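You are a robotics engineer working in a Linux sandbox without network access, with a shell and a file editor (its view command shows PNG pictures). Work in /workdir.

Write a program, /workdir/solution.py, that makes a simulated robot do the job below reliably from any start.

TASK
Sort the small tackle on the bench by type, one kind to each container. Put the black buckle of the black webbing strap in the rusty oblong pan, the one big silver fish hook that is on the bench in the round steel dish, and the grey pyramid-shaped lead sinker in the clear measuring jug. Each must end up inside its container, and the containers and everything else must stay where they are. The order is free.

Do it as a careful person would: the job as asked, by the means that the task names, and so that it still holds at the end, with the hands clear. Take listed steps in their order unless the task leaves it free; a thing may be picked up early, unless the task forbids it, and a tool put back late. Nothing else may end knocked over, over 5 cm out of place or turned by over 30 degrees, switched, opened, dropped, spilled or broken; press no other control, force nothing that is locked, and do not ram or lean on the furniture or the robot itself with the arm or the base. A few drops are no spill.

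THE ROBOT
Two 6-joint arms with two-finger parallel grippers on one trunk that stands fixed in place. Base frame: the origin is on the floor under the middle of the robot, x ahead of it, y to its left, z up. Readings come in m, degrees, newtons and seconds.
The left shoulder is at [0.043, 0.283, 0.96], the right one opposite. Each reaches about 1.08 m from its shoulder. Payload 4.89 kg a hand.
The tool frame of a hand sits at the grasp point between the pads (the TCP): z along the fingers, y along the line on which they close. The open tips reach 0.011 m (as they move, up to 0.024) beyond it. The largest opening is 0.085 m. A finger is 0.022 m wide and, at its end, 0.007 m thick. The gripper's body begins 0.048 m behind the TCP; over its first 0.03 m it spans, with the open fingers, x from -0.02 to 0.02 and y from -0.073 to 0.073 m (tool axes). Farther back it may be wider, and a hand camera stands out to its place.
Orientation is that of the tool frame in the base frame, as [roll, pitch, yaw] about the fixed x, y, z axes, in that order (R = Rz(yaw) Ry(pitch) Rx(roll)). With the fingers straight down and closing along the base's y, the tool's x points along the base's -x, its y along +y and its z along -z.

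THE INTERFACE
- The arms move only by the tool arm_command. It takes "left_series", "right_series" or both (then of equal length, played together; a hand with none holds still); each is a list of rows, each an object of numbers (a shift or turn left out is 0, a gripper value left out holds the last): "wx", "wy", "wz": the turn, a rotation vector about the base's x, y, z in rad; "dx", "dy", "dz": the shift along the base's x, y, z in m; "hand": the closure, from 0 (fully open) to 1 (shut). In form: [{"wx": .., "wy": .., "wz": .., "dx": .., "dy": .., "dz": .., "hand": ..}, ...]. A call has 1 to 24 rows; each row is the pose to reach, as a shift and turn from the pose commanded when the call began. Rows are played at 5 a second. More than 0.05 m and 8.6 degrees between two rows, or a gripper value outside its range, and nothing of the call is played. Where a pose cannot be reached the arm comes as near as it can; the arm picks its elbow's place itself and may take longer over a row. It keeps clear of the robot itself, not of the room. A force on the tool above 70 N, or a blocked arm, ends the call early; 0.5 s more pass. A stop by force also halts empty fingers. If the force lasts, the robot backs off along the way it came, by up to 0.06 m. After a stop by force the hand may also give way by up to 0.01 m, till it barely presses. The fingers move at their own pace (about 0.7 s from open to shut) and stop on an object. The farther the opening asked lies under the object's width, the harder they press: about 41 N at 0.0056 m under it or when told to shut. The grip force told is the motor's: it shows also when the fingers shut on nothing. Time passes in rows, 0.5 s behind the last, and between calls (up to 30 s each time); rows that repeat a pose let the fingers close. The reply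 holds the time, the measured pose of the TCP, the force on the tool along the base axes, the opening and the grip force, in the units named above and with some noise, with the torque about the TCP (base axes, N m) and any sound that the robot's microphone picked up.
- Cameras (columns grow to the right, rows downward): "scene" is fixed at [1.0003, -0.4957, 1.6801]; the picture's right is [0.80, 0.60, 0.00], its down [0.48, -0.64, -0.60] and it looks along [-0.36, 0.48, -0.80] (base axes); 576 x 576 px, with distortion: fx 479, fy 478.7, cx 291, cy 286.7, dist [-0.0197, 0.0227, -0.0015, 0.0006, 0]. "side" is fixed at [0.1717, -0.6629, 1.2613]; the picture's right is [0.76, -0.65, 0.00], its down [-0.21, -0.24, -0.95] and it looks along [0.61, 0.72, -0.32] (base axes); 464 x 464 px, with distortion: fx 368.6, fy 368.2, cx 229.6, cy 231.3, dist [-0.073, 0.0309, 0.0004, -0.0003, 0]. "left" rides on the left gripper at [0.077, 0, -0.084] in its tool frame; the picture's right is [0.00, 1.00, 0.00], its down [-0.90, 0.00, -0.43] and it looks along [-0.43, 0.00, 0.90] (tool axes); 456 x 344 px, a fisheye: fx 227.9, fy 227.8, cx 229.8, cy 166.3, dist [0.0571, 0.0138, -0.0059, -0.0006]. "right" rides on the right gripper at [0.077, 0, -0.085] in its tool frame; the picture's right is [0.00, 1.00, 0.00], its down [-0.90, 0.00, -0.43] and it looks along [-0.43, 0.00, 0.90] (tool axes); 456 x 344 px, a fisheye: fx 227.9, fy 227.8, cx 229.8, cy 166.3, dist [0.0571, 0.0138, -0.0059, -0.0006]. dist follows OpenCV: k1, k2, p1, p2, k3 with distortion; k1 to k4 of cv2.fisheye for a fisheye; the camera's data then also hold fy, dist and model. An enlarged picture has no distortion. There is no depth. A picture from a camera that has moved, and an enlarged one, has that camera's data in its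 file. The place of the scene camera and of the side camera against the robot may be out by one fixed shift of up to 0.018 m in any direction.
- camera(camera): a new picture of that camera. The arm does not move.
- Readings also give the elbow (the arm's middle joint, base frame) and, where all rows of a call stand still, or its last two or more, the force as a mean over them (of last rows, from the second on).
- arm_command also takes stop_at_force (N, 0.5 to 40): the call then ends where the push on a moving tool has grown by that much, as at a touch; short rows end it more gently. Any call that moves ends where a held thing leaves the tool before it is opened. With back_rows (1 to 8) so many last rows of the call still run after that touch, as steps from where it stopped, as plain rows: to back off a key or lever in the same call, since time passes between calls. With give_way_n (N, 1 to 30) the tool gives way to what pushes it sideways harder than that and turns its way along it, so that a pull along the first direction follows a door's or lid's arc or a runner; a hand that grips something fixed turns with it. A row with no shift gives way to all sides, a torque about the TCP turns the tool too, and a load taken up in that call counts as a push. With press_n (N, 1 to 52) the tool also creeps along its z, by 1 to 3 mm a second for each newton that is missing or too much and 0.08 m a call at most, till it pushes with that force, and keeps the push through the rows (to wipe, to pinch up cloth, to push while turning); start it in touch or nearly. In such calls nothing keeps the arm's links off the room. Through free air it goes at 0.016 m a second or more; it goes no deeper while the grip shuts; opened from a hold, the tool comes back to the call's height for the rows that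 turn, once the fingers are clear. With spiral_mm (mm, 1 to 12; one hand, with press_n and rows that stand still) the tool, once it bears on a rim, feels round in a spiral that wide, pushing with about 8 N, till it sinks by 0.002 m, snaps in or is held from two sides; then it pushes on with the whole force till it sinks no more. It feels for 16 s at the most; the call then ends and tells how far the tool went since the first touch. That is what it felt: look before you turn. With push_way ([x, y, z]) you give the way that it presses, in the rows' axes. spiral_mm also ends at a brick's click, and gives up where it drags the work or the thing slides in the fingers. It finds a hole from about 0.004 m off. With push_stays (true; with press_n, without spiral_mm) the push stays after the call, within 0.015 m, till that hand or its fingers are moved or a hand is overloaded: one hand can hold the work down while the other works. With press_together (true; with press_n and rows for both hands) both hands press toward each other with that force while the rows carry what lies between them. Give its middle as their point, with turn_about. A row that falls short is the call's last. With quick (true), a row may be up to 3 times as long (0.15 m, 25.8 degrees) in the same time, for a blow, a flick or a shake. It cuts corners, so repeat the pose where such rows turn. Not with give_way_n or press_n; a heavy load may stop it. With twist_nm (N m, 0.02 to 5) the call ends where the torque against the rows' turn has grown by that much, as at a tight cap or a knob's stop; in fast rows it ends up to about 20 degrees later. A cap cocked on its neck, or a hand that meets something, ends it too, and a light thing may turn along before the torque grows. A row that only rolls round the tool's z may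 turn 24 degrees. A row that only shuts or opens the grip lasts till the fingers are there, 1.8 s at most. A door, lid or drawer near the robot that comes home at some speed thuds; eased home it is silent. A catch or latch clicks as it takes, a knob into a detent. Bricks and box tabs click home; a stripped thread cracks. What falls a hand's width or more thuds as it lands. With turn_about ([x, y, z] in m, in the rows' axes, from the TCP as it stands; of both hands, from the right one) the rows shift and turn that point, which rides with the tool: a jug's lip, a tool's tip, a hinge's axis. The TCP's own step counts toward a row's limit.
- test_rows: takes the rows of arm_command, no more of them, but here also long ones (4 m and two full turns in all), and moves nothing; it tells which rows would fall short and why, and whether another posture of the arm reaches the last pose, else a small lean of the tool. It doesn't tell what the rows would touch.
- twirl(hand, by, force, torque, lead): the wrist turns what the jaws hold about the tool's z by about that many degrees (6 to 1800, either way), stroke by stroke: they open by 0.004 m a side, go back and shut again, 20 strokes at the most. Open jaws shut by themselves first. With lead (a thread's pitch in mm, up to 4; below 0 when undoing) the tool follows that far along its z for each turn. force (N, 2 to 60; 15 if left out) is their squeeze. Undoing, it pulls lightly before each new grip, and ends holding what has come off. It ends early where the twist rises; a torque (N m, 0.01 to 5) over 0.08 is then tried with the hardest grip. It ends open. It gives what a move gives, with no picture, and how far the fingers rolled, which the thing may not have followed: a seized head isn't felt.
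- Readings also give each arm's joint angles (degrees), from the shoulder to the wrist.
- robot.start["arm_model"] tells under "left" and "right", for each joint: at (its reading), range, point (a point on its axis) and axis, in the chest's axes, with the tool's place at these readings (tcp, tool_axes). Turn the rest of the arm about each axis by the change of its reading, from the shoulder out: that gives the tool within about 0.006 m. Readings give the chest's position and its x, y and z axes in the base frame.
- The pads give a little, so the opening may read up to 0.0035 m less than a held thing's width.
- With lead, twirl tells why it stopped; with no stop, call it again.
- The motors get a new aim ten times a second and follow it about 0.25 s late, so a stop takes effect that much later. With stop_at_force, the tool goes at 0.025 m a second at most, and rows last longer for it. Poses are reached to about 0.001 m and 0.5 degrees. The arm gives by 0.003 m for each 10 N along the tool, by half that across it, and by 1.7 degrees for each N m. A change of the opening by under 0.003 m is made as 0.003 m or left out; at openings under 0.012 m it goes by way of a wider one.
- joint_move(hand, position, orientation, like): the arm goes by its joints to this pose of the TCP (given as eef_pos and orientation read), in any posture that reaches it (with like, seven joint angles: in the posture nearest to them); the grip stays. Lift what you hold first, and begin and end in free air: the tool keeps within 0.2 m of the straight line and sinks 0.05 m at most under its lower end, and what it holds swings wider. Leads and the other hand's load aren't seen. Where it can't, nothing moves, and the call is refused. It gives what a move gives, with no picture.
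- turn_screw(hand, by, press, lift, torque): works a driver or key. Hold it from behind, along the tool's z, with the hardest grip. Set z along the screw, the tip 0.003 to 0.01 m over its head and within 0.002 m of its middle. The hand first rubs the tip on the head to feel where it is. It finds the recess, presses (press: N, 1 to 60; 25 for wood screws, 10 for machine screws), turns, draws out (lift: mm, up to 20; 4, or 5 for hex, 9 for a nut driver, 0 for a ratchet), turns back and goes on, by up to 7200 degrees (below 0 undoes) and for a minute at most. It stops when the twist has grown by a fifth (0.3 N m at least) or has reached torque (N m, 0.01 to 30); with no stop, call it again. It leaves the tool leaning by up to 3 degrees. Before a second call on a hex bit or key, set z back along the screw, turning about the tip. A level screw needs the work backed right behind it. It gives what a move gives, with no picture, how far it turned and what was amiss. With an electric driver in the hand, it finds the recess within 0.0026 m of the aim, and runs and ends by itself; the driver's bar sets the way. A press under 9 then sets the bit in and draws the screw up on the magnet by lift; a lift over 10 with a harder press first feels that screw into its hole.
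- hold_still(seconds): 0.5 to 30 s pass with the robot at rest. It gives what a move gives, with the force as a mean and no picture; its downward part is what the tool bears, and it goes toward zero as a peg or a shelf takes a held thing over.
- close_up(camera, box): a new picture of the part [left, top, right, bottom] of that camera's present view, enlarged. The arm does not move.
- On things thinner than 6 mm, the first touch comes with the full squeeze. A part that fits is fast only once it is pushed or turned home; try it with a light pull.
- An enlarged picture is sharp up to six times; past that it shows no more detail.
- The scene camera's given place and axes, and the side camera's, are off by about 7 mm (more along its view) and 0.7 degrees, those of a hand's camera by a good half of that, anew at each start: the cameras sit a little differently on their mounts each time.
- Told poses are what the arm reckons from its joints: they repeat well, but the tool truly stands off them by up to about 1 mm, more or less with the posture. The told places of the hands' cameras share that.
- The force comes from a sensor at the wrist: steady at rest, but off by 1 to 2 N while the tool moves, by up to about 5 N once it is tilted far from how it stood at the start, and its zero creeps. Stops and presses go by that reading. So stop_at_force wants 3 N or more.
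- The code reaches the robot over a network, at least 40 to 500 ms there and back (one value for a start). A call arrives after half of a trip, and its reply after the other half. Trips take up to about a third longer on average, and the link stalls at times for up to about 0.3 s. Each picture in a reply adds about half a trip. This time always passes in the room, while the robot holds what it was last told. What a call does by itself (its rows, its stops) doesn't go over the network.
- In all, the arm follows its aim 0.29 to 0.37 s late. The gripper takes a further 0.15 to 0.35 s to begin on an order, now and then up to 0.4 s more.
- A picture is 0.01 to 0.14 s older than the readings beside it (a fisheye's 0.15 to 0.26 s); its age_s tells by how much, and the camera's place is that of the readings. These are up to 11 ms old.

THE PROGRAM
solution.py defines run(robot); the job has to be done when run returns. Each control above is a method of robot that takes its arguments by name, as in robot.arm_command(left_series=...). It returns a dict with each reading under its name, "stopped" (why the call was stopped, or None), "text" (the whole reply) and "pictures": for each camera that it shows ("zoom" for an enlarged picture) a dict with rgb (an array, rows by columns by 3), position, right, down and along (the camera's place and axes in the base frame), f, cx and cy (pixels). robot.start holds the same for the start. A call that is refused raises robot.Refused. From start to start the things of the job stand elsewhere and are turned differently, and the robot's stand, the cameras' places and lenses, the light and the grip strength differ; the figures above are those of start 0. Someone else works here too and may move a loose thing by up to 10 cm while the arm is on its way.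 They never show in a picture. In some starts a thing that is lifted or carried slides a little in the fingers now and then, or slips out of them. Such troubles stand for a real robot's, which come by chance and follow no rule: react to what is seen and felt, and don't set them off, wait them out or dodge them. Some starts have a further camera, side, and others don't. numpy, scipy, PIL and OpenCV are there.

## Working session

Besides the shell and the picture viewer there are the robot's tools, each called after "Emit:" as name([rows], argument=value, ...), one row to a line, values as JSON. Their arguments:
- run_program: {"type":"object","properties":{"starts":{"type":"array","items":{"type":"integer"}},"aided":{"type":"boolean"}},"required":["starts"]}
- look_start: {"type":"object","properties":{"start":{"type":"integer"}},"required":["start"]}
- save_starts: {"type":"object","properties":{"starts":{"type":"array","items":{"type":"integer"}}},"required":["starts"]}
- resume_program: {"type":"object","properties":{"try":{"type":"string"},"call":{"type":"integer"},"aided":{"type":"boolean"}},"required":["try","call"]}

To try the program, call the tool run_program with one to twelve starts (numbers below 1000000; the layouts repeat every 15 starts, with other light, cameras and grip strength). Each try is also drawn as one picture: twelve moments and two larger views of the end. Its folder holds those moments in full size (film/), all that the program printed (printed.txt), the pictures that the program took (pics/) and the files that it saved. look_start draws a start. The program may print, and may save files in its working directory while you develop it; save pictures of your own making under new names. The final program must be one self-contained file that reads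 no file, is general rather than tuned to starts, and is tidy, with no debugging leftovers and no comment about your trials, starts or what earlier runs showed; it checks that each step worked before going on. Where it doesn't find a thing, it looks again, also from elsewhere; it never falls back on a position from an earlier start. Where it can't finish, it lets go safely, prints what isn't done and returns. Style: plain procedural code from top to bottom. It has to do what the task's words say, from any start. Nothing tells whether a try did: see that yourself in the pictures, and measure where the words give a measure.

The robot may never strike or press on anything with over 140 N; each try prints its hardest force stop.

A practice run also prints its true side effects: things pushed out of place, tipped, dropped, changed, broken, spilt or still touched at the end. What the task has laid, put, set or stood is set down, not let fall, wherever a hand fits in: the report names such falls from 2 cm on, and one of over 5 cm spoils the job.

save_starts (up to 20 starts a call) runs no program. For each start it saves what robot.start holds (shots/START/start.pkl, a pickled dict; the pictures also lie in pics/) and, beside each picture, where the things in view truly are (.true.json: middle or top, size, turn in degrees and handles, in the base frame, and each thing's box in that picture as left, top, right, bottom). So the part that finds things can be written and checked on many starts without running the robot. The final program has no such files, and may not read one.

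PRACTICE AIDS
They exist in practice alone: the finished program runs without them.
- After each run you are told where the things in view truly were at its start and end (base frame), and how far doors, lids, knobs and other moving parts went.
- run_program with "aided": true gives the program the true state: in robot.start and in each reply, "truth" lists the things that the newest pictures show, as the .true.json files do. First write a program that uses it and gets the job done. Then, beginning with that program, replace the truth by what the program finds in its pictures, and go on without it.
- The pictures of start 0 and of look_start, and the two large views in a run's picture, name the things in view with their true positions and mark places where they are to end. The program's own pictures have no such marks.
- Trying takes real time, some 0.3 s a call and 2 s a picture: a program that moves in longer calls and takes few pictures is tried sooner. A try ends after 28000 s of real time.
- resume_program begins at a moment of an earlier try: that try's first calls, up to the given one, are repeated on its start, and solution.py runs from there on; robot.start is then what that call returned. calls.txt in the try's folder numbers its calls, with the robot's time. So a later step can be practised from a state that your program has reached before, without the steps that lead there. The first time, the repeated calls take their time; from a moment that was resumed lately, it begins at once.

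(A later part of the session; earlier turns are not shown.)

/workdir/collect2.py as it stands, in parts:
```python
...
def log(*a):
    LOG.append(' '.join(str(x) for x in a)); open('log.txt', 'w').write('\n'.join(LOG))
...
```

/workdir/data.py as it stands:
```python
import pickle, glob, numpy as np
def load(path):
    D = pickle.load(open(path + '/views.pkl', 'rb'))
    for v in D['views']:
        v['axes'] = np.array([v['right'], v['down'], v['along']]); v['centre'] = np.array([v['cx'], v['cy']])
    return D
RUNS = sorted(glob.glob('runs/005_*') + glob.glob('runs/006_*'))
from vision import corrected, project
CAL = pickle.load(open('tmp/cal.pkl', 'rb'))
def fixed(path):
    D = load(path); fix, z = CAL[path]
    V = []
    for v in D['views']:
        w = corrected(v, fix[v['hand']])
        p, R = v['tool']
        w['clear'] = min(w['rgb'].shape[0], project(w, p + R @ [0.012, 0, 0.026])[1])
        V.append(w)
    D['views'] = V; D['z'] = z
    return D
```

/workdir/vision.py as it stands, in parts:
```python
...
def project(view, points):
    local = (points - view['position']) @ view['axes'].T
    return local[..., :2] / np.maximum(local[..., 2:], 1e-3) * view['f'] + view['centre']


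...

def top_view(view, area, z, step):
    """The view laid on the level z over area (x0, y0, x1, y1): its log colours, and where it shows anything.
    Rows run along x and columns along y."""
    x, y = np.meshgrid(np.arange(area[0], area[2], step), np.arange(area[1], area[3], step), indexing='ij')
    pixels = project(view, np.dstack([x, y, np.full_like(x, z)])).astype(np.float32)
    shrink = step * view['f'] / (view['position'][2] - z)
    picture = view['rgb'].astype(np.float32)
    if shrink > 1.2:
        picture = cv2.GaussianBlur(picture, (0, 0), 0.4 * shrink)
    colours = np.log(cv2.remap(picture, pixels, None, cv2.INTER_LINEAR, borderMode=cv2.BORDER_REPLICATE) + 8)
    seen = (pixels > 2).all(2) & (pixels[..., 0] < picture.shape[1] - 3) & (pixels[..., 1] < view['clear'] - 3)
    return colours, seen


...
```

View /workdir/tmp/a.png

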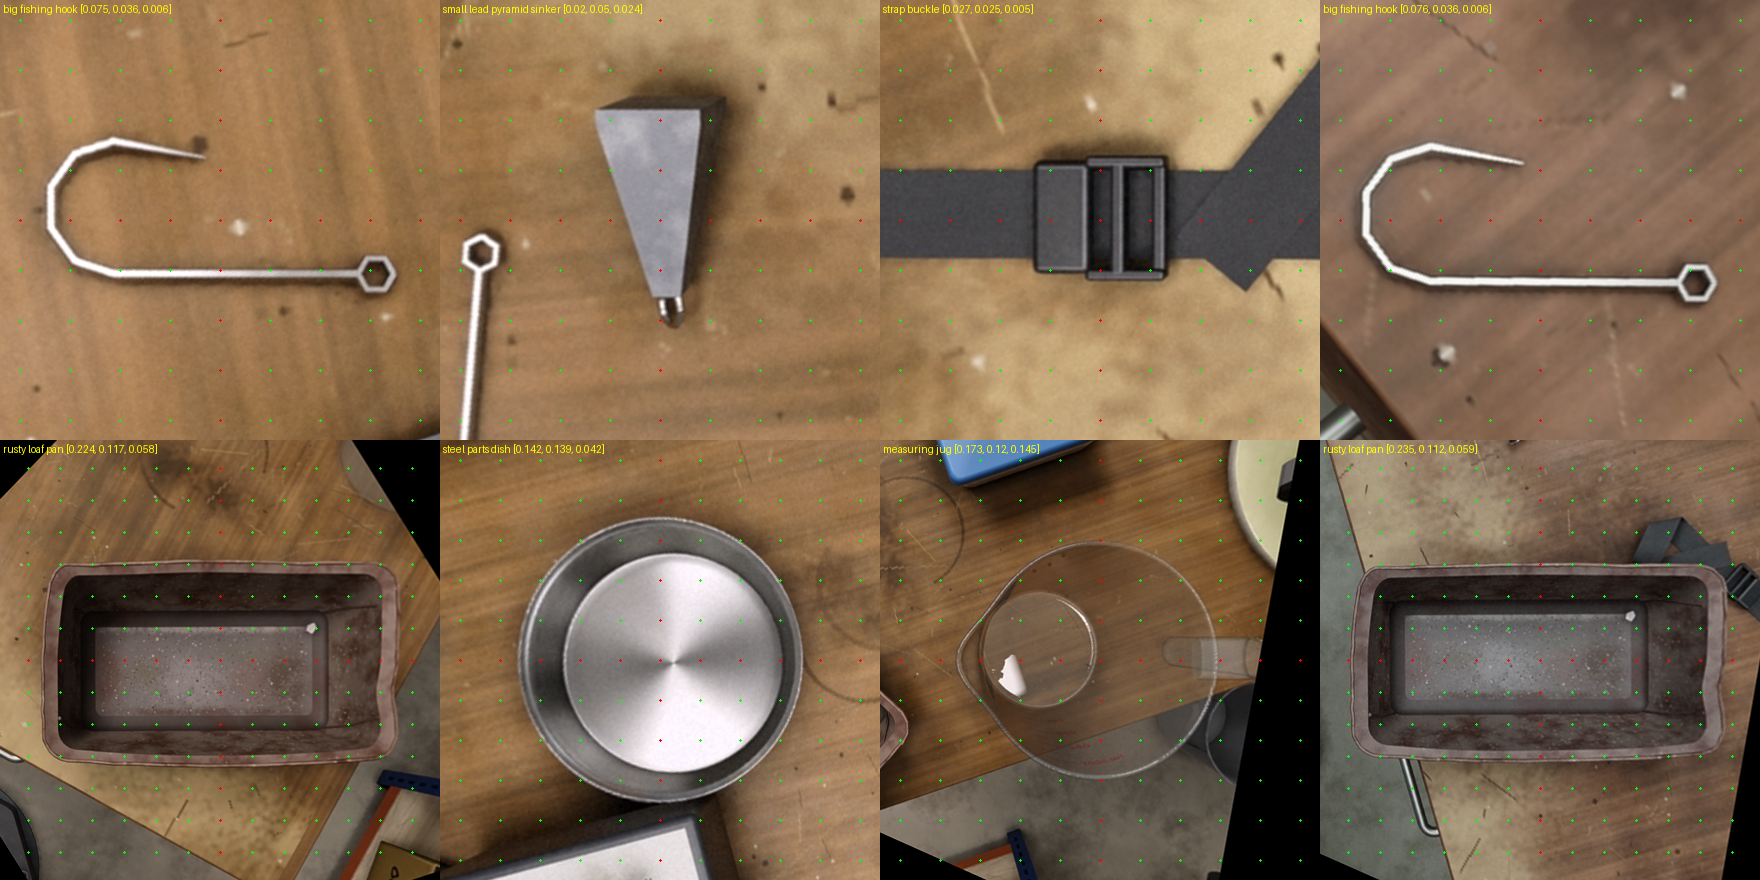

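```bash
cd /workdir; python3 - <<'EOF'
s=open('vision.py').read()
s=s[:s.index('def top_view')]+'''
def unit(angle):
    return np.array([np.cos(angle), np.sin(angle)])


def arc(radius, start, end, z, middle=(0, 0)):
    return [(*(middle + radius * unit(a)), z) for a in np.radians(np.linspace(start, end, 25))]


def oblong(a, b, corner, z):
    line = []
    for k, (i, j) in enumerate(((1, 1), (-1, 1), (-1, -1), (1, -1))):
        line += arc(corner, 90 * k, 90 * k + 90, z, (i * (a - corner), j * (b - corner)))[::6]
    return line + line[:1]


def outline(parts, inside):
    """Evenly spread points and tangents along each part's line (mm), every part counting alike."""
    points, tangents = [], []
    for line in parts:
        line = np.array(line, float) / 1000
        run = np.r_[0, np.cumsum(np.linalg.norm(np.diff(line, axis=0), axis=1))]
        cuts = np.array([np.interp(np.linspace(0, run[-1], 49), run, c) for c in line.T]).T
        points.append((cuts[1:] + cuts[:-1]) / 2)
        tangents.append(np.diff(cuts, axis=0))
    return {'points': np.array(points), 'tangents': np.array(tangents), 'inside': np.array(inside, float) / 1000}


def hook_outline(side):
    parts = [[(0, -13.2, 1), (25, -13.2, 1)], [(25, -13.2, 1), (49, -13.2, 1)], arc(13.1, 180, 270, 1), arc(13.1, 90, 180, 1),
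             [(0, 13.2, 1), (15, 10.6, 1)], arc(3.3, 0, 360, 1, (52.4, -13.2))]
    return outline([np.array(p) * (1, side, 1) for p in parts], [(x, -13.2 * side, 1) for x in range(0, 48, 4)])


LYING_SINKER = outline([[(-5.5, -10, 19.7), (32, -2.8, 5.4)], [(-5.5, 10, 19.7), (32, 2.8, 5.4)], [(-5.5, -10, 19.7), (-5.5, 10, 19.7)]],
                       [(x, y * (9 - x / 5.2), 17.6 - 0.38 * x) for x in range(-2, 28, 4) for y in (-0.5, 0, 0.5)])
STANDING_SINKER = outline([[(10 * i, 10 * j, 0), (-10 * j, 10 * i, 0)] for i, j in ((1, 1), (-1, 1), (-1, -1), (1, -1))],
                          [(x, y, 15) for x in (-5, 0, 5) for y in (-5, 0, 5)])
BUCKLE = outline([[(-13, 11.5, 4), (13, 12.2, 4)], [(-13, -11.5, 4), (13, -12.2, 4)], [(-13.2, -10, 4), (-13.2, 10, 4)],
                  [(13, -10, 4), (13, 10, 4)], [(-2.5, -10, 4), (-2.5, 10, 4)], [(3.3, -10, 4), (3.3, 10, 4)]],
                 [(x, y, 4) for x in range(-10, 11, 5) for y in range(-8, 9, 4)])
PAN_RIM, PAN_MOUTH = oblong(114, 59.5, 16, 57), oblong(104, 51.5, 12, 57)
PAN = outline([PAN_RIM[:11], PAN_RIM[10:], PAN_MOUTH[:11], PAN_MOUTH[10:]], oblong(96, 47, 12, 30))
DISH = outline([arc(73.5, 0, 180, 42), arc(73.5, 180, 360, 42), arc(62, 0, 360, 14)], arc(35, 0, 360, 14))
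JUG = outline([arc(59, 0, 125, 145) + [(-69, 9, 145), (-71, 0, 145)], arc(59, 0, -125, 145) + [(-69, -9, 145), (-71, 0, 145)],
               arc(48, 0, 360, 2)], arc(35, 0, 360, 2))

KINDS = {
    'hook': dict(outlines=[hook_outline(1), hook_outline(-1)], level=0.001, step=0.0008, turns=range(0, 360, 5), sizes=(0.95, 1.05)),
    'sinker': dict(outlines=[LYING_SINKER], level=0.015, step=0.0008, turns=range(0, 360, 8), sizes=(0.95, 1.07)),
    'buckle': dict(outlines=[BUCKLE], level=0.004, step=0.0006, turns=range(0, 360, 10), sizes=(1.0,)),
    'pan': dict(outlines=[PAN], level=0.057, step=0.0016, turns=range(0, 180, 3), sizes=(0.96, 1.0, 1.04)),
    'dish': dict(outlines=[DISH], level=0.042, step=0.0014, turns=(0,), sizes=np.arange(0.88, 1.13, 0.03)),
    'jug': dict(outlines=[JUG], level=0.145, step=0.0012, turns=range(0, 360, 20), sizes=(0.95, 1.0, 1.05)),
}


def top_view(view, area, z, step):
    """The view laid on the level z over area (x0, y0, x1, y1), with rows along x and columns along y."""
    x, y = np.meshgrid(np.arange(area[0], area[2], step), np.arange(area[1], area[3], step), indexing='ij')
    pixels = project(view, np.dstack([x, y, np.full_like(x, z)])).astype(np.float32)
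    shrink = step * view['f'] / (view['position'][2] - z)
    picture = view['rgb'].astype(np.float32)
    if shrink > 1.2:
        picture = cv2.GaussianBlur(picture, (0, 0), 0.4 * shrink)
    logs = np.log(cv2.remap(picture, pixels, None, cv2.INTER_LINEAR, borderMode=cv2.BORDER_REPLICATE) + 8)
    seen = (pixels > 3).all(2) & (pixels[..., 0] < picture.shape[1] - 4) & (pixels[..., 1] < view['clear'] - 4)
    tones = np.dstack([logs.mean(2), logs[..., 0] - logs[..., 2]])
    smooth = cv2.GaussianBlur(tones, (0, 0), 0.7) * np.float32([1, 1.5])
    slope = cv2.Sobel(smooth, cv2.CV_32F, 0, 1) + 1j * cv2.Sobel(smooth, cv2.CV_32F, 1, 0)
    field = (slope ** 2).sum(2) / 64
    field = field / (np.abs(field) + 0.04 ** 2) * seen
    edges = np.dstack([field.real, field.imag]).astype(np.float32)
    return {'tones': tones, 'edges': edges, 'seen': seen.astype(np.float32), 'eye': view['position'], 'corner': np.array(area[:2]), 'z': z, 'step': step}


def placed(pose, points):
    """Points of an outline at pose: x, y, z, yaw, size, and relative width and height."""
    x, y, z, yaw, size, width, height = pose
    c, s = unit(yaw)
    return (points * size * (1, width, height)) @ np.array([[c, s, 0], [-s, c, 0], [0, 0, 1]]) + (x, y, z)


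def cells(sheet, points):
    rays = points - sheet['eye']
    flat = sheet['eye'][:2] + rays[..., :2] * (sheet['z'] - sheet['eye'][2]) / rays[..., 2:]
    return (flat - sheet['corner']) / sheet['step']


def sample(layer, at):
    return cv2.remap(layer, at[..., ::-1].astype(np.float32), None, cv2.INTER_LINEAR)


def normals(tangents):
    angle = 2 * np.arctan2(tangents[..., 1], tangents[..., 0])
    return -np.stack([np.cos(angle), np.sin(angle)], -1)


def agreement(sheets, layers, shape, pose):
    """For each part of the outline, how well edges follow it (1 at best), and how much of it is in view."""
    points, ahead = placed(pose, shape['points']), placed(pose, shape['points'] + shape['tangents'])
    total = seen = 0
    for sheet, layer in zip(sheets, layers):
        at = cells(sheet, points)
        total = total + (sample(layer, at) * normals(cells(sheet, ahead) - at)).sum(2)
        seen = seen + sample(sheet['seen'], at)
    return total.sum(1) / (seen.sum(1) + 2), np.minimum(seen, 1).mean(1)


def candidates(views, kind, area, z, count):
    """The best places for the kind's outlines in area, by sliding them over the views' joined edges."""
    spec = KINDS[kind]
    step = spec['step']
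    sheets = [top_view(view, area, z + spec['level'], step) for view in views]
    field = sum(s['edges'] for s in sheets) / np.maximum(sum(s['seen'] for s in sheets), 1)[..., None]
    field = (cv2.GaussianBlur(field, (0, 0), 1.6) - 0.7 * cv2.GaussianBlur(field, (0, 0), 7))[::2, ::2]
    best, which, options = np.full(field.shape[:2], -1.0), np.zeros(field.shape[:2], int), []
    for shape in spec['outlines']:
        level = np.abs(shape['points'][..., 2].mean(1) - spec['level']) < 0.02
        for yaw in np.radians(spec['turns']):
            for size in spec['sizes']:
                pose = (0, 0, 0, yaw, size, 1, 1)
                at = np.rint(placed(pose, shape['points'][level])[..., :2].reshape(-1, 2) / (2 * step)).astype(int)
                half = np.abs(at).max()
                stencil = np.zeros((2 * half + 1, 2 * half + 1, 2), np.float32)
                np.add.at(stencil, tuple((at + half).T), normals(placed(pose, shape['tangents'][level])).reshape(-1, 2) / len(at))
                score = cv2.matchTemplate(cv2.copyMakeBorder(field, *[half] * 4, cv2.BORDER_CONSTANT), stencil, cv2.TM_CCORR)
                which[score > best] = len(options)
                best = np.maximum(best, score)
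                options.append((shape, yaw, size))
    found = []
    for _ in range(count):
        i, j = np.unravel_index(best.argmax(), best.shape)
        shape, yaw, size = options[which[i, j]]
        found.append((shape, np.array([area[0] + 2 * step * i, area[1] + 2 * step * j, z, yaw, size, 1, 1]), best[i, j]))
        cv2.circle(best, (int(j), int(i)), 6, -1.0, -1)
    return found


def refine(views, kind, shape, pose, free):
    """Fits the outline to the edges in the views, varying the entries free of its pose."""
    spec = KINDS[kind]
    step = spec['step']
    radius = np.linalg.norm(shape['points'][..., :2], axis=-1).max()
    half = 1.25 * radius + 0.5 * spec['level'] + 0.015
    area = (pose[0] - half, pose[1] - half, pose[0] + half, pose[1] + half)
    sheets = [top_view(view, area, pose[2] + spec['level'], step) for view in views]
    sheets = [s for s in sheets if s['seen'].any()] or sheets[:1]
    moves = np.diag([step, step, 3 * step, step / radius, step / radius, step / radius, 0.02])[free]

    def cost(x):
        trial = pose + x @ moves
        return ((trial[4:] - 1) ** 2 * (2, 6, 2)).sum() - agreement(sheets, layers, shape, trial)[0].mean()

    x = np.zeros(len(free))
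    for blur in (2.5, 1.2):
        layers = [cv2.GaussianBlur(s['edges'], (0, 0), blur) for s in sheets]
        simplex = x + np.r_[np.zeros((1, len(x))), blur * np.eye(len(x))]
        x = minimize(cost, x, method='Nelder-Mead', options={'initial_simplex': simplex, 'xatol': 0.1, 'fatol': 0.002}).x
    pose = pose + x @ moves
    parts, seen = agreement(sheets, layers, shape, pose)
    inside = placed(pose, shape['inside'])[None]
    tones = [sample(s['tones'], cells(s, inside))[sample(s['seen'], cells(s, inside)) > 0.99] for s in sheets]
    tones = np.concatenate(tones)
    return {'pose': pose, 'shape': shape, 'parts': parts, 'seen': seen, 'tones': np.median(tones, 0) if len(tones) else np.zeros(2)}
'''
open('vision.py','w').write(s)
EOF
cat >> data.py <<'EOF'
NAMES = {'hook': 'big fishing hook', 'sinker': 'small lead pyramid sinker', 'buckle': 'strap buckle', 'pan': 'rusty loaf pan', 'dish': 'steel parts dish', 'jug': 'measuring jug'}
def u(a): return np.array([np.cos(np.radians(a)), np.sin(np.radians(a))])
def truth(kind, t):
    c = np.array(t['centre'][:2]); yaw = t['yaw']
    if kind == 'hook': k = t['size'][0]/0.075; return c + k*(-0.0211*u(yaw) + 0.0026*u(yaw+90)), yaw
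    if kind == 'sinker': k = t['size'][1]/0.05; return c + k*0.0155*u(yaw+90), yaw-90
    if kind == 'jug': return c - 0.0145*u(yaw), yaw
    return c, yaw
EOF
cat > t_find.py <<'EOF'
from vision import *; from data import *; import time, sys
np.set_printoptions(suppress=True, linewidth=220, precision=2)
FREE = {'hook': [0,1,3,4], 'sinker': [0,1,3,4], 'buckle': [0,1,3], 'pan': [0,1,3,4,5], 'dish': [0,1,4], 'jug': [0,1,3,4]}
for kind in sys.argv[1:]:
  print(kind)
  for p in RUNS:
    D = fixed(p); V = [v for v in D['views'] if v['tag'] in ('survey',)]
    t0 = time.time()
    xy, yaw = truth(kind, D['T0'][NAMES[kind]])
    C = candidates(V, kind, (0.38, -0.48, 1.04, 0.62), D['z'], 8)
    R = [refine(V, kind, s, q, FREE[kind]) for s, q, _ in C]
    ok = [np.linalg.norm(r['pose'][:2]-xy) < 0.012 for r in R]
    sc = [r['parts'].mean() for r in R]
    good = [i for i in range(len(R)) if ok[i]]; bad = [i for i in range(len(R)) if np.linalg.norm(R[i]['pose'][:2]-xy) > 0.04]
    line = p[9:].ljust(8)
    if good:
        i = max(good, key=lambda i: sc[i]); r = R[i]
        line += f"#{i} c{C[i][2]:.2f} s{sc[i]:.2f} min{r['parts'].min():.2f} e{np.round((r['pose'][:2]-xy)*1000)} a{(np.degrees(r['pose'][3])-yaw+90)%180-90:.0f} k{r['pose'][4]:.2f} t{r['tones']}"
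    else: line += 'MISSING'
    if bad:
        i = max(bad, key=lambda i: sc[i]); r = R[i]
        line += f" | s{sc[i]:.2f} min{r['parts'].min():.2f} at{r['pose'][:2]} t{r['tones']}"
    print(line, '%.0fs' % (time.time()-t0))
EOF
python3 t_find.py hook pan dish jug
```

```text
hook
start0  #0 c0.51 s0.79 min0.60 e[0. 2.] a1 k0.95 t[5.03 0.14] | s0.61 min0.16 at[0.65 0.25] t[4.28 0.33] 9s
start1  #0 c0.49 s0.76 min0.60 e[0. 3.] a1 k0.98 t[5.23 0.23] | s0.61 min0.14 at[0.72 0.26] t[4.49 0.41] 9s
start2  #0 c0.50 s0.72 min0.60 e[ 2. -0.] a0 k0.98 t[5.3  0.07] | s0.60 min0.16 at[0.6  0.04] t[4.23 0.25] 9s
start3  #0 c0.49 s0.73 min0.50 e[-0.  2.] a1 k0.95 t[5.31 0.14] | s1.86 min-0.01 at[1.02 0.48] t[0. 0.] 9s
start10 #0 c0.52 s0.79 min0.60 e[ 1. -0.] a-1 k1.00 t[5.13 0.19] | s0.59 min0.15 at[0.54 0.3 ] t[4.47 0.53] 9s
start11 #0 c0.53 s0.78 min0.59 e[1. 2.] a1 k1.02 t[5.16 0.12] | s0.56 min0.24 at[0.87 0.57] t[4.26 0.02] 9s
start12 #0 c0.53 s0.77 min0.61 e[1. 0.] a0 k1.04 t[5.42 0.11] | s0.60 min0.03 at[0.99 0.47] t[4.61 0.07] 9s
start13 #0 c0.48 s0.69 min0.46 e[2. 0.] a1 k0.95 t[5.26 0.15] | s0.57 min-0.02 at[1.  0.5] t[4.41 0.09] 9s
start14 #0 c0.48 s0.75 min0.52 e[-1. -2.] a0 k1.06 t[4.91 0.17] | s0.63 min0.03 at[0.98 0.51] t[ 4.58 -0.03] 9s
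start18 #0 c0.47 s0.69 min0.48 e[-0.  0.] a-0 k0.95 t[5.26 0.09] | s0.60 min0.15 at[0.69 0.28] t[4.35 0.34] 9s
start4  #0 c0.44 s0.73 min0.56 e[ 0. -1.] a-2 k1.00 t[5.05 0.16] | s0.60 min0.15 at[ 0.62 -0.03] t[4.41 0.22] 9s
start5  #0 c0.51 s0.77 min0.57 e[-1.  2.] a2 k0.96 t[5.01 0.24] | s0.56 min0.16 at[0.64 0.11] t[4.22 0.4 ] 9s
start6  #0 c0.51 s0.75 min0.55 e[-1. -0.] a-1 k1.04 t[5.24 0.02] | s0.60 min0.17 at[0.49 0.2 ] t[4.47 0.02] 9s
start7  #0 c0.51 s0.78 min0.62 e[-2. -2.] a1 k1.00 t[5.2 0.1] | s0.60 min0.15 at[0.77 0.02] t[4.15 0.31] 9s
start8  #0 c0.48 s0.77 min0.57 e[-1.  2.] a1 k0.99 t[5.06 0.13] | s0.64 min0.15 at[0.63 0.21] t[4.3  0.24] 9s
start9  #0 c0.51 s0.76 min0.63 e[ 2. -1.] a1 k1.01 t[5.28 0.14] | s0.59 min0.19 at[0.64 0.  ] t[4.42 0.35] 8s
pan
start0  #2 c0.22 s0.72 min0.64 e[-0.  1.] a-0 k0.97 t[3.78 0.4 ] | s0.64 min0.36 at[0.88 0.5 ] t[ 5.39 -0.03] 2s
start1  #0 c0.32 s0.71 min0.63 e[0. 1.] a-0 k0.98 t[4.02 0.32] | s0.46 min0.17 at[0.82 0.53] t[5.57 0.  ] 2s
start2  #0 c0.34 s0.72 min0.65 e[-1.  0.] a-0 k0.98 t[3.91 0.26] | s0.43 min0.27 at[0.9  0.44] t[ 5.45 -0.03] 2s
start3  #0 c0.34 s0.70 min0.63 e[-0.  0.] a-1 k0.99 t[3.68 0.45] | s0.51 min0.19 at[0.81 0.51] t[5.3  0.13] 2s
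start10 #0 c0.33 s0.69 min0.58 e[3. 0.] a0 k0.98 t[3.65 0.47] | s0.65 min0.38 at[0.85 0.45] t[5.35 0.02] 2s
start11 #2 c0.24 s0.72 min0.63 e[ 2. -1.] a0 k0.97 t[3.9  0.37] | s0.49 min0.19 at[ 0.83 -0.09] t[ 4.59 -0.4 ] 2s
start12 #0 c0.31 s0.71 min0.66 e[-1.  1.] a-1 k1.01 t[3.95 0.51] | s0.41 min0.26 at[0.81 0.49] t[5.46 0.09] 2s
start13 #3 c0.22 s0.72 min0.66 e[ 1. -0.] a0 k1.01 t[3.99 0.4 ] | s0.50 min0.18 at[0.79 0.5 ] t[5.46 0.08] 2s
start14 #0 c0.32 s0.69 min0.63 e[-1.  1.] a-0 k0.98 t[3.98 0.29] | s0.50 min0.26 at[0.8  0.56] t[5.39 0.02] 2s
start18 #5 c0.20 s0.70 min0.66 e[-1.  0.] a-1 k0.99 t[3.88 0.21] | s0.50 min0.19 at[0.8  0.51] t[5.38 0.05] 2s
start4  #2 c0.23 s0.65 min0.53 e[ 4. -1.] a0 k0.96 t[3.55 0.41] | s0.51 min0.24 at[0.91 0.37] t[ 5.42 -0.01] 2s
start5  #0 c0.29 s0.65 min0.59 e[-2.  1.] a-1 k0.97 t[3.7  0.51] | s0.64 min0.36 at[0.82 0.43] t[5.43 0.1 ] 2s
start6  #0 c0.33 s0.69 min0.55 e[ 1. -1.] a-0 k1.03 t[3.85 0.23] | s0.47 min0.21 at[ 0.78 -0.07] t[ 4.69 -0.49] 2s
start7  #1 c0.26 s0.71 min0.68 e[5. 0.] a-0 k0.98 t[3.95 0.25] | s0.49 min0.17 at[ 0.86 -0.07] t[ 4.46 -0.47] 2s
start8  #3 c0.24 s0.73 min0.69 e[-1. -1.] a0 k1.01 t[4.02 0.26] | s0.50 min0.18 at[ 0.86 -0.08] t[ 4.65 -0.47] 2s
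start9  #0 c0.32 s0.69 min0.60 e[1. 0.] a0 k1.02 t[3.99 0.42] | s0.50 min0.18 at[0.79 0.5 ] t[5.43 0.02] 2s
dish
start0  #0 c0.52 s0.87 min0.79 e[ 1. -1.] a0 k1.05 t[ 5.19 -0.02] | s0.32 min0.18 at[0.9  0.43] t[ 5.46 -0.03] 1s
start1  #1 c0.25 s0.87 min0.80 e[ 1. -1.] a88 k0.99 t[5.35 0.08] | s0.33 min0.17 at[0.85 0.5 ] t[5.48 0.03] 1s
start2  #6 c0.20 s0.86 min0.80 e[-1. -0.] a-84 k0.95 t[ 5.15 -0.04] | s0.35 min0.07 at[ 0.85 -0.27] t[4.77 0.33] 1s
start3  #0 c0.46 s0.81 min0.80 e[-1. -0.] a-2 k1.08 t[5.48 0.08] | s0.32 min0.14 at[0.83 0.48] t[5.18 0.13] 1s
start10 #0 c0.54 s0.86 min0.81 e[-0. -1.] a16 k0.97 t[5.54 0.01] | s0.43 min0.06 at[ 0.83 -0.32] t[4.44 0.57] 1s
start11 #0 c0.51 s0.83 min0.78 e[-2. -1.] a6 k1.03 t[5.12 0.08] | s0.37 min0.03 at[ 0.82 -0.34] t[4.5  0.45] 1s
start12 #2 c0.20 s0.86 min0.79 e[-1.  0.] a-18 k1.00 t[5.37 0.08] | s0.28 min0.15 at[ 0.83 -0.09] t[ 4.88 -0.53] 1s
start13 #0 c0.48 s0.84 min0.81 e[0. 1.] a-26 k1.00 t[5.57 0.  ] | s0.33 min0.12 at[ 0.93 -0.26] t[4.69 0.47] 1s
start14 #2 c0.20 s0.85 min0.79 e[-1. -0.] a-4 k1.00 t[5.38 0.02] | s0.27 min0.22 at[0.81 0.52] t[5.39 0.02] 1s
start18 #0 c0.48 s0.81 min0.80 e[-2. -1.] a-2 k1.08 t[5.56 0.01] | s0.30 min0.15 at[0.83 0.48] t[5.24 0.06] 1s
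start4  #0 c0.49 s0.85 min0.78 e[ 1. -1.] a73 k1.03 t[ 5.31 -0.03] | s0.30 min-0.03 at[ 0.8 -0.4] t[4.65 0.38] 1s
start5  #2 c0.23 s0.85 min0.81 e[-0.  0.] a-90 k0.96 t[5.4  0.11] | s0.36 min0.12 at[ 0.75 -0.35] t[4.46 0.47] 1s
start6  #5 c0.21 s0.86 min0.83 e[ 1. -0.] a8 k1.04 t[ 5.17 -0.19] | s0.32 min0.11 at[ 0.78 -0.25] t[4.45 0.32] 1s
start7  #4 c0.20 s0.81 min0.77 e[-2. -1.] a-3 k1.08 t[ 5.54 -0.  ] | s0.31 min0.08 at[ 0.89 -0.3 ] t[4.49 0.37] 1s
start8  #2 c0.25 s0.85 min0.80 e[ 1. -0.] a-87 k0.95 t[ 5.16 -0.01] | s0.32 min0.04 at[ 0.89 -0.35] t[4.55 0.39] 1s
start9  #4 c0.21 s0.84 min0.79 e[0. 0.] a24 k1.01 t[5.57 0.  ] | s0.28 min0.13 at[0.82 0.45] t[5.4  0.02] 1s
jug
start0  #1 c0.37 s0.69 min0.54 e[-0. -1.] a-0 k1.01 t[4.59 0.4 ] | s0.48 min-0.01 at[0.84 0.22] t[ 5.15 -0.  ] 2s
start1  #3 c0.25 s0.60 min0.50 e[ 1. -1.] a69 k1.00 t[4.53 0.39] | s0.41 min0.23 at[0.81 0.49] t[5.56 0.02] 2s
start2  #0 c0.47 s0.70 min0.61 e[-1. -0.] a1 k1.01 t[4.77 0.24] | s0.38 min-0.13 at[0.87 0.22] t[4.73 0.4 ] 2s
start3  #0 c0.35 s0.55 min0.44 e[ 1. -0.] a-0 k1.00 t[4.37 0.43] | s0.41 min0.21 at[0.78 0.28] t[5.21 0.13] 2s
start10 #0 c0.52 s0.74 min0.72 e[-0.  0.] a2 k1.00 t[4.56 0.42] | s0.59 min0.26 at[0.76 0.24] t[5.48 0.01] 2s
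start11 #0 c0.45 s0.66 min0.56 e[ 1. -0.] a-1 k1.00 t[4.57 0.35] | s0.43 min-0.09 at[0.88 0.18] t[4.67 0.45] 2s
start12 #0 c0.38 s0.56 min0.44 e[-0. -2.] a-0 k1.00 t[4.59 0.53] | s0.36 min0.08 at[0.7  0.24] t[5.33 0.08] 2s
start13 #1 c0.30 s0.54 min0.37 e[1. 0.] a19 k1.00 t[4.73 0.36] | s0.39 min0.17 at[0.79 0.46] t[5.42 0.09] 2s
start14 #0 c0.45 s0.58 min0.42 e[0. 1.] a0 k1.00 t[4.67 0.31] | s0.57 min0.19 at[0.92 0.5 ] t[4.48 0.47] 2s
start18 #1 c0.33 s0.58 min0.43 e[-0. -1.] a-19 k1.00 t[4.54 0.22] | s0.41 min0.23 at[0.8  0.47] t[5.27 0.05] 2s
start4  #0 c0.50 s0.65 min0.59 e[ 2. -1.] a1 k1.00 t[4.71 0.33] | s0.52 min-0.14 at[0.88 0.18] t[4.86 0.4 ] 2s
start5  #0 c0.50 s0.73 min0.71 e[-1. -0.] a0 k0.99 t[4.57 0.43] | s0.56 min0.19 at[0.81 0.2 ] t[5.47 0.11] 2s
start6  #0 c0.51 s0.72 min0.62 e[ 1. -1.] a-1 k1.00 t[4.58 0.2 ] | s0.53 min0.17 at[0.82 0.23] t[ 4.98 -0.15] 2s
start7  #1 c0.42 s0.61 min0.46 e[-1. -1.] a2 k1.01 t[4.53 0.26] | s0.61 min0.26 at[0.77 0.23] t[5.5 0. ] 2s
start8  #0 c0.48 s0.61 min0.46 e[ 0. -0.] a-0 k1.00 t[4.61 0.3 ] | s0.37 min0.02 at[0.86 0.24] t[4.62 0.02] 2s
start9  #0 c0.50 s0.69 min0.57 e[ 0. -1.] a0 k1.00 t[4.7  0.32] | s0.52 min0.26 at[0.74 0.27] t[5.57 0.  ] 2s
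```

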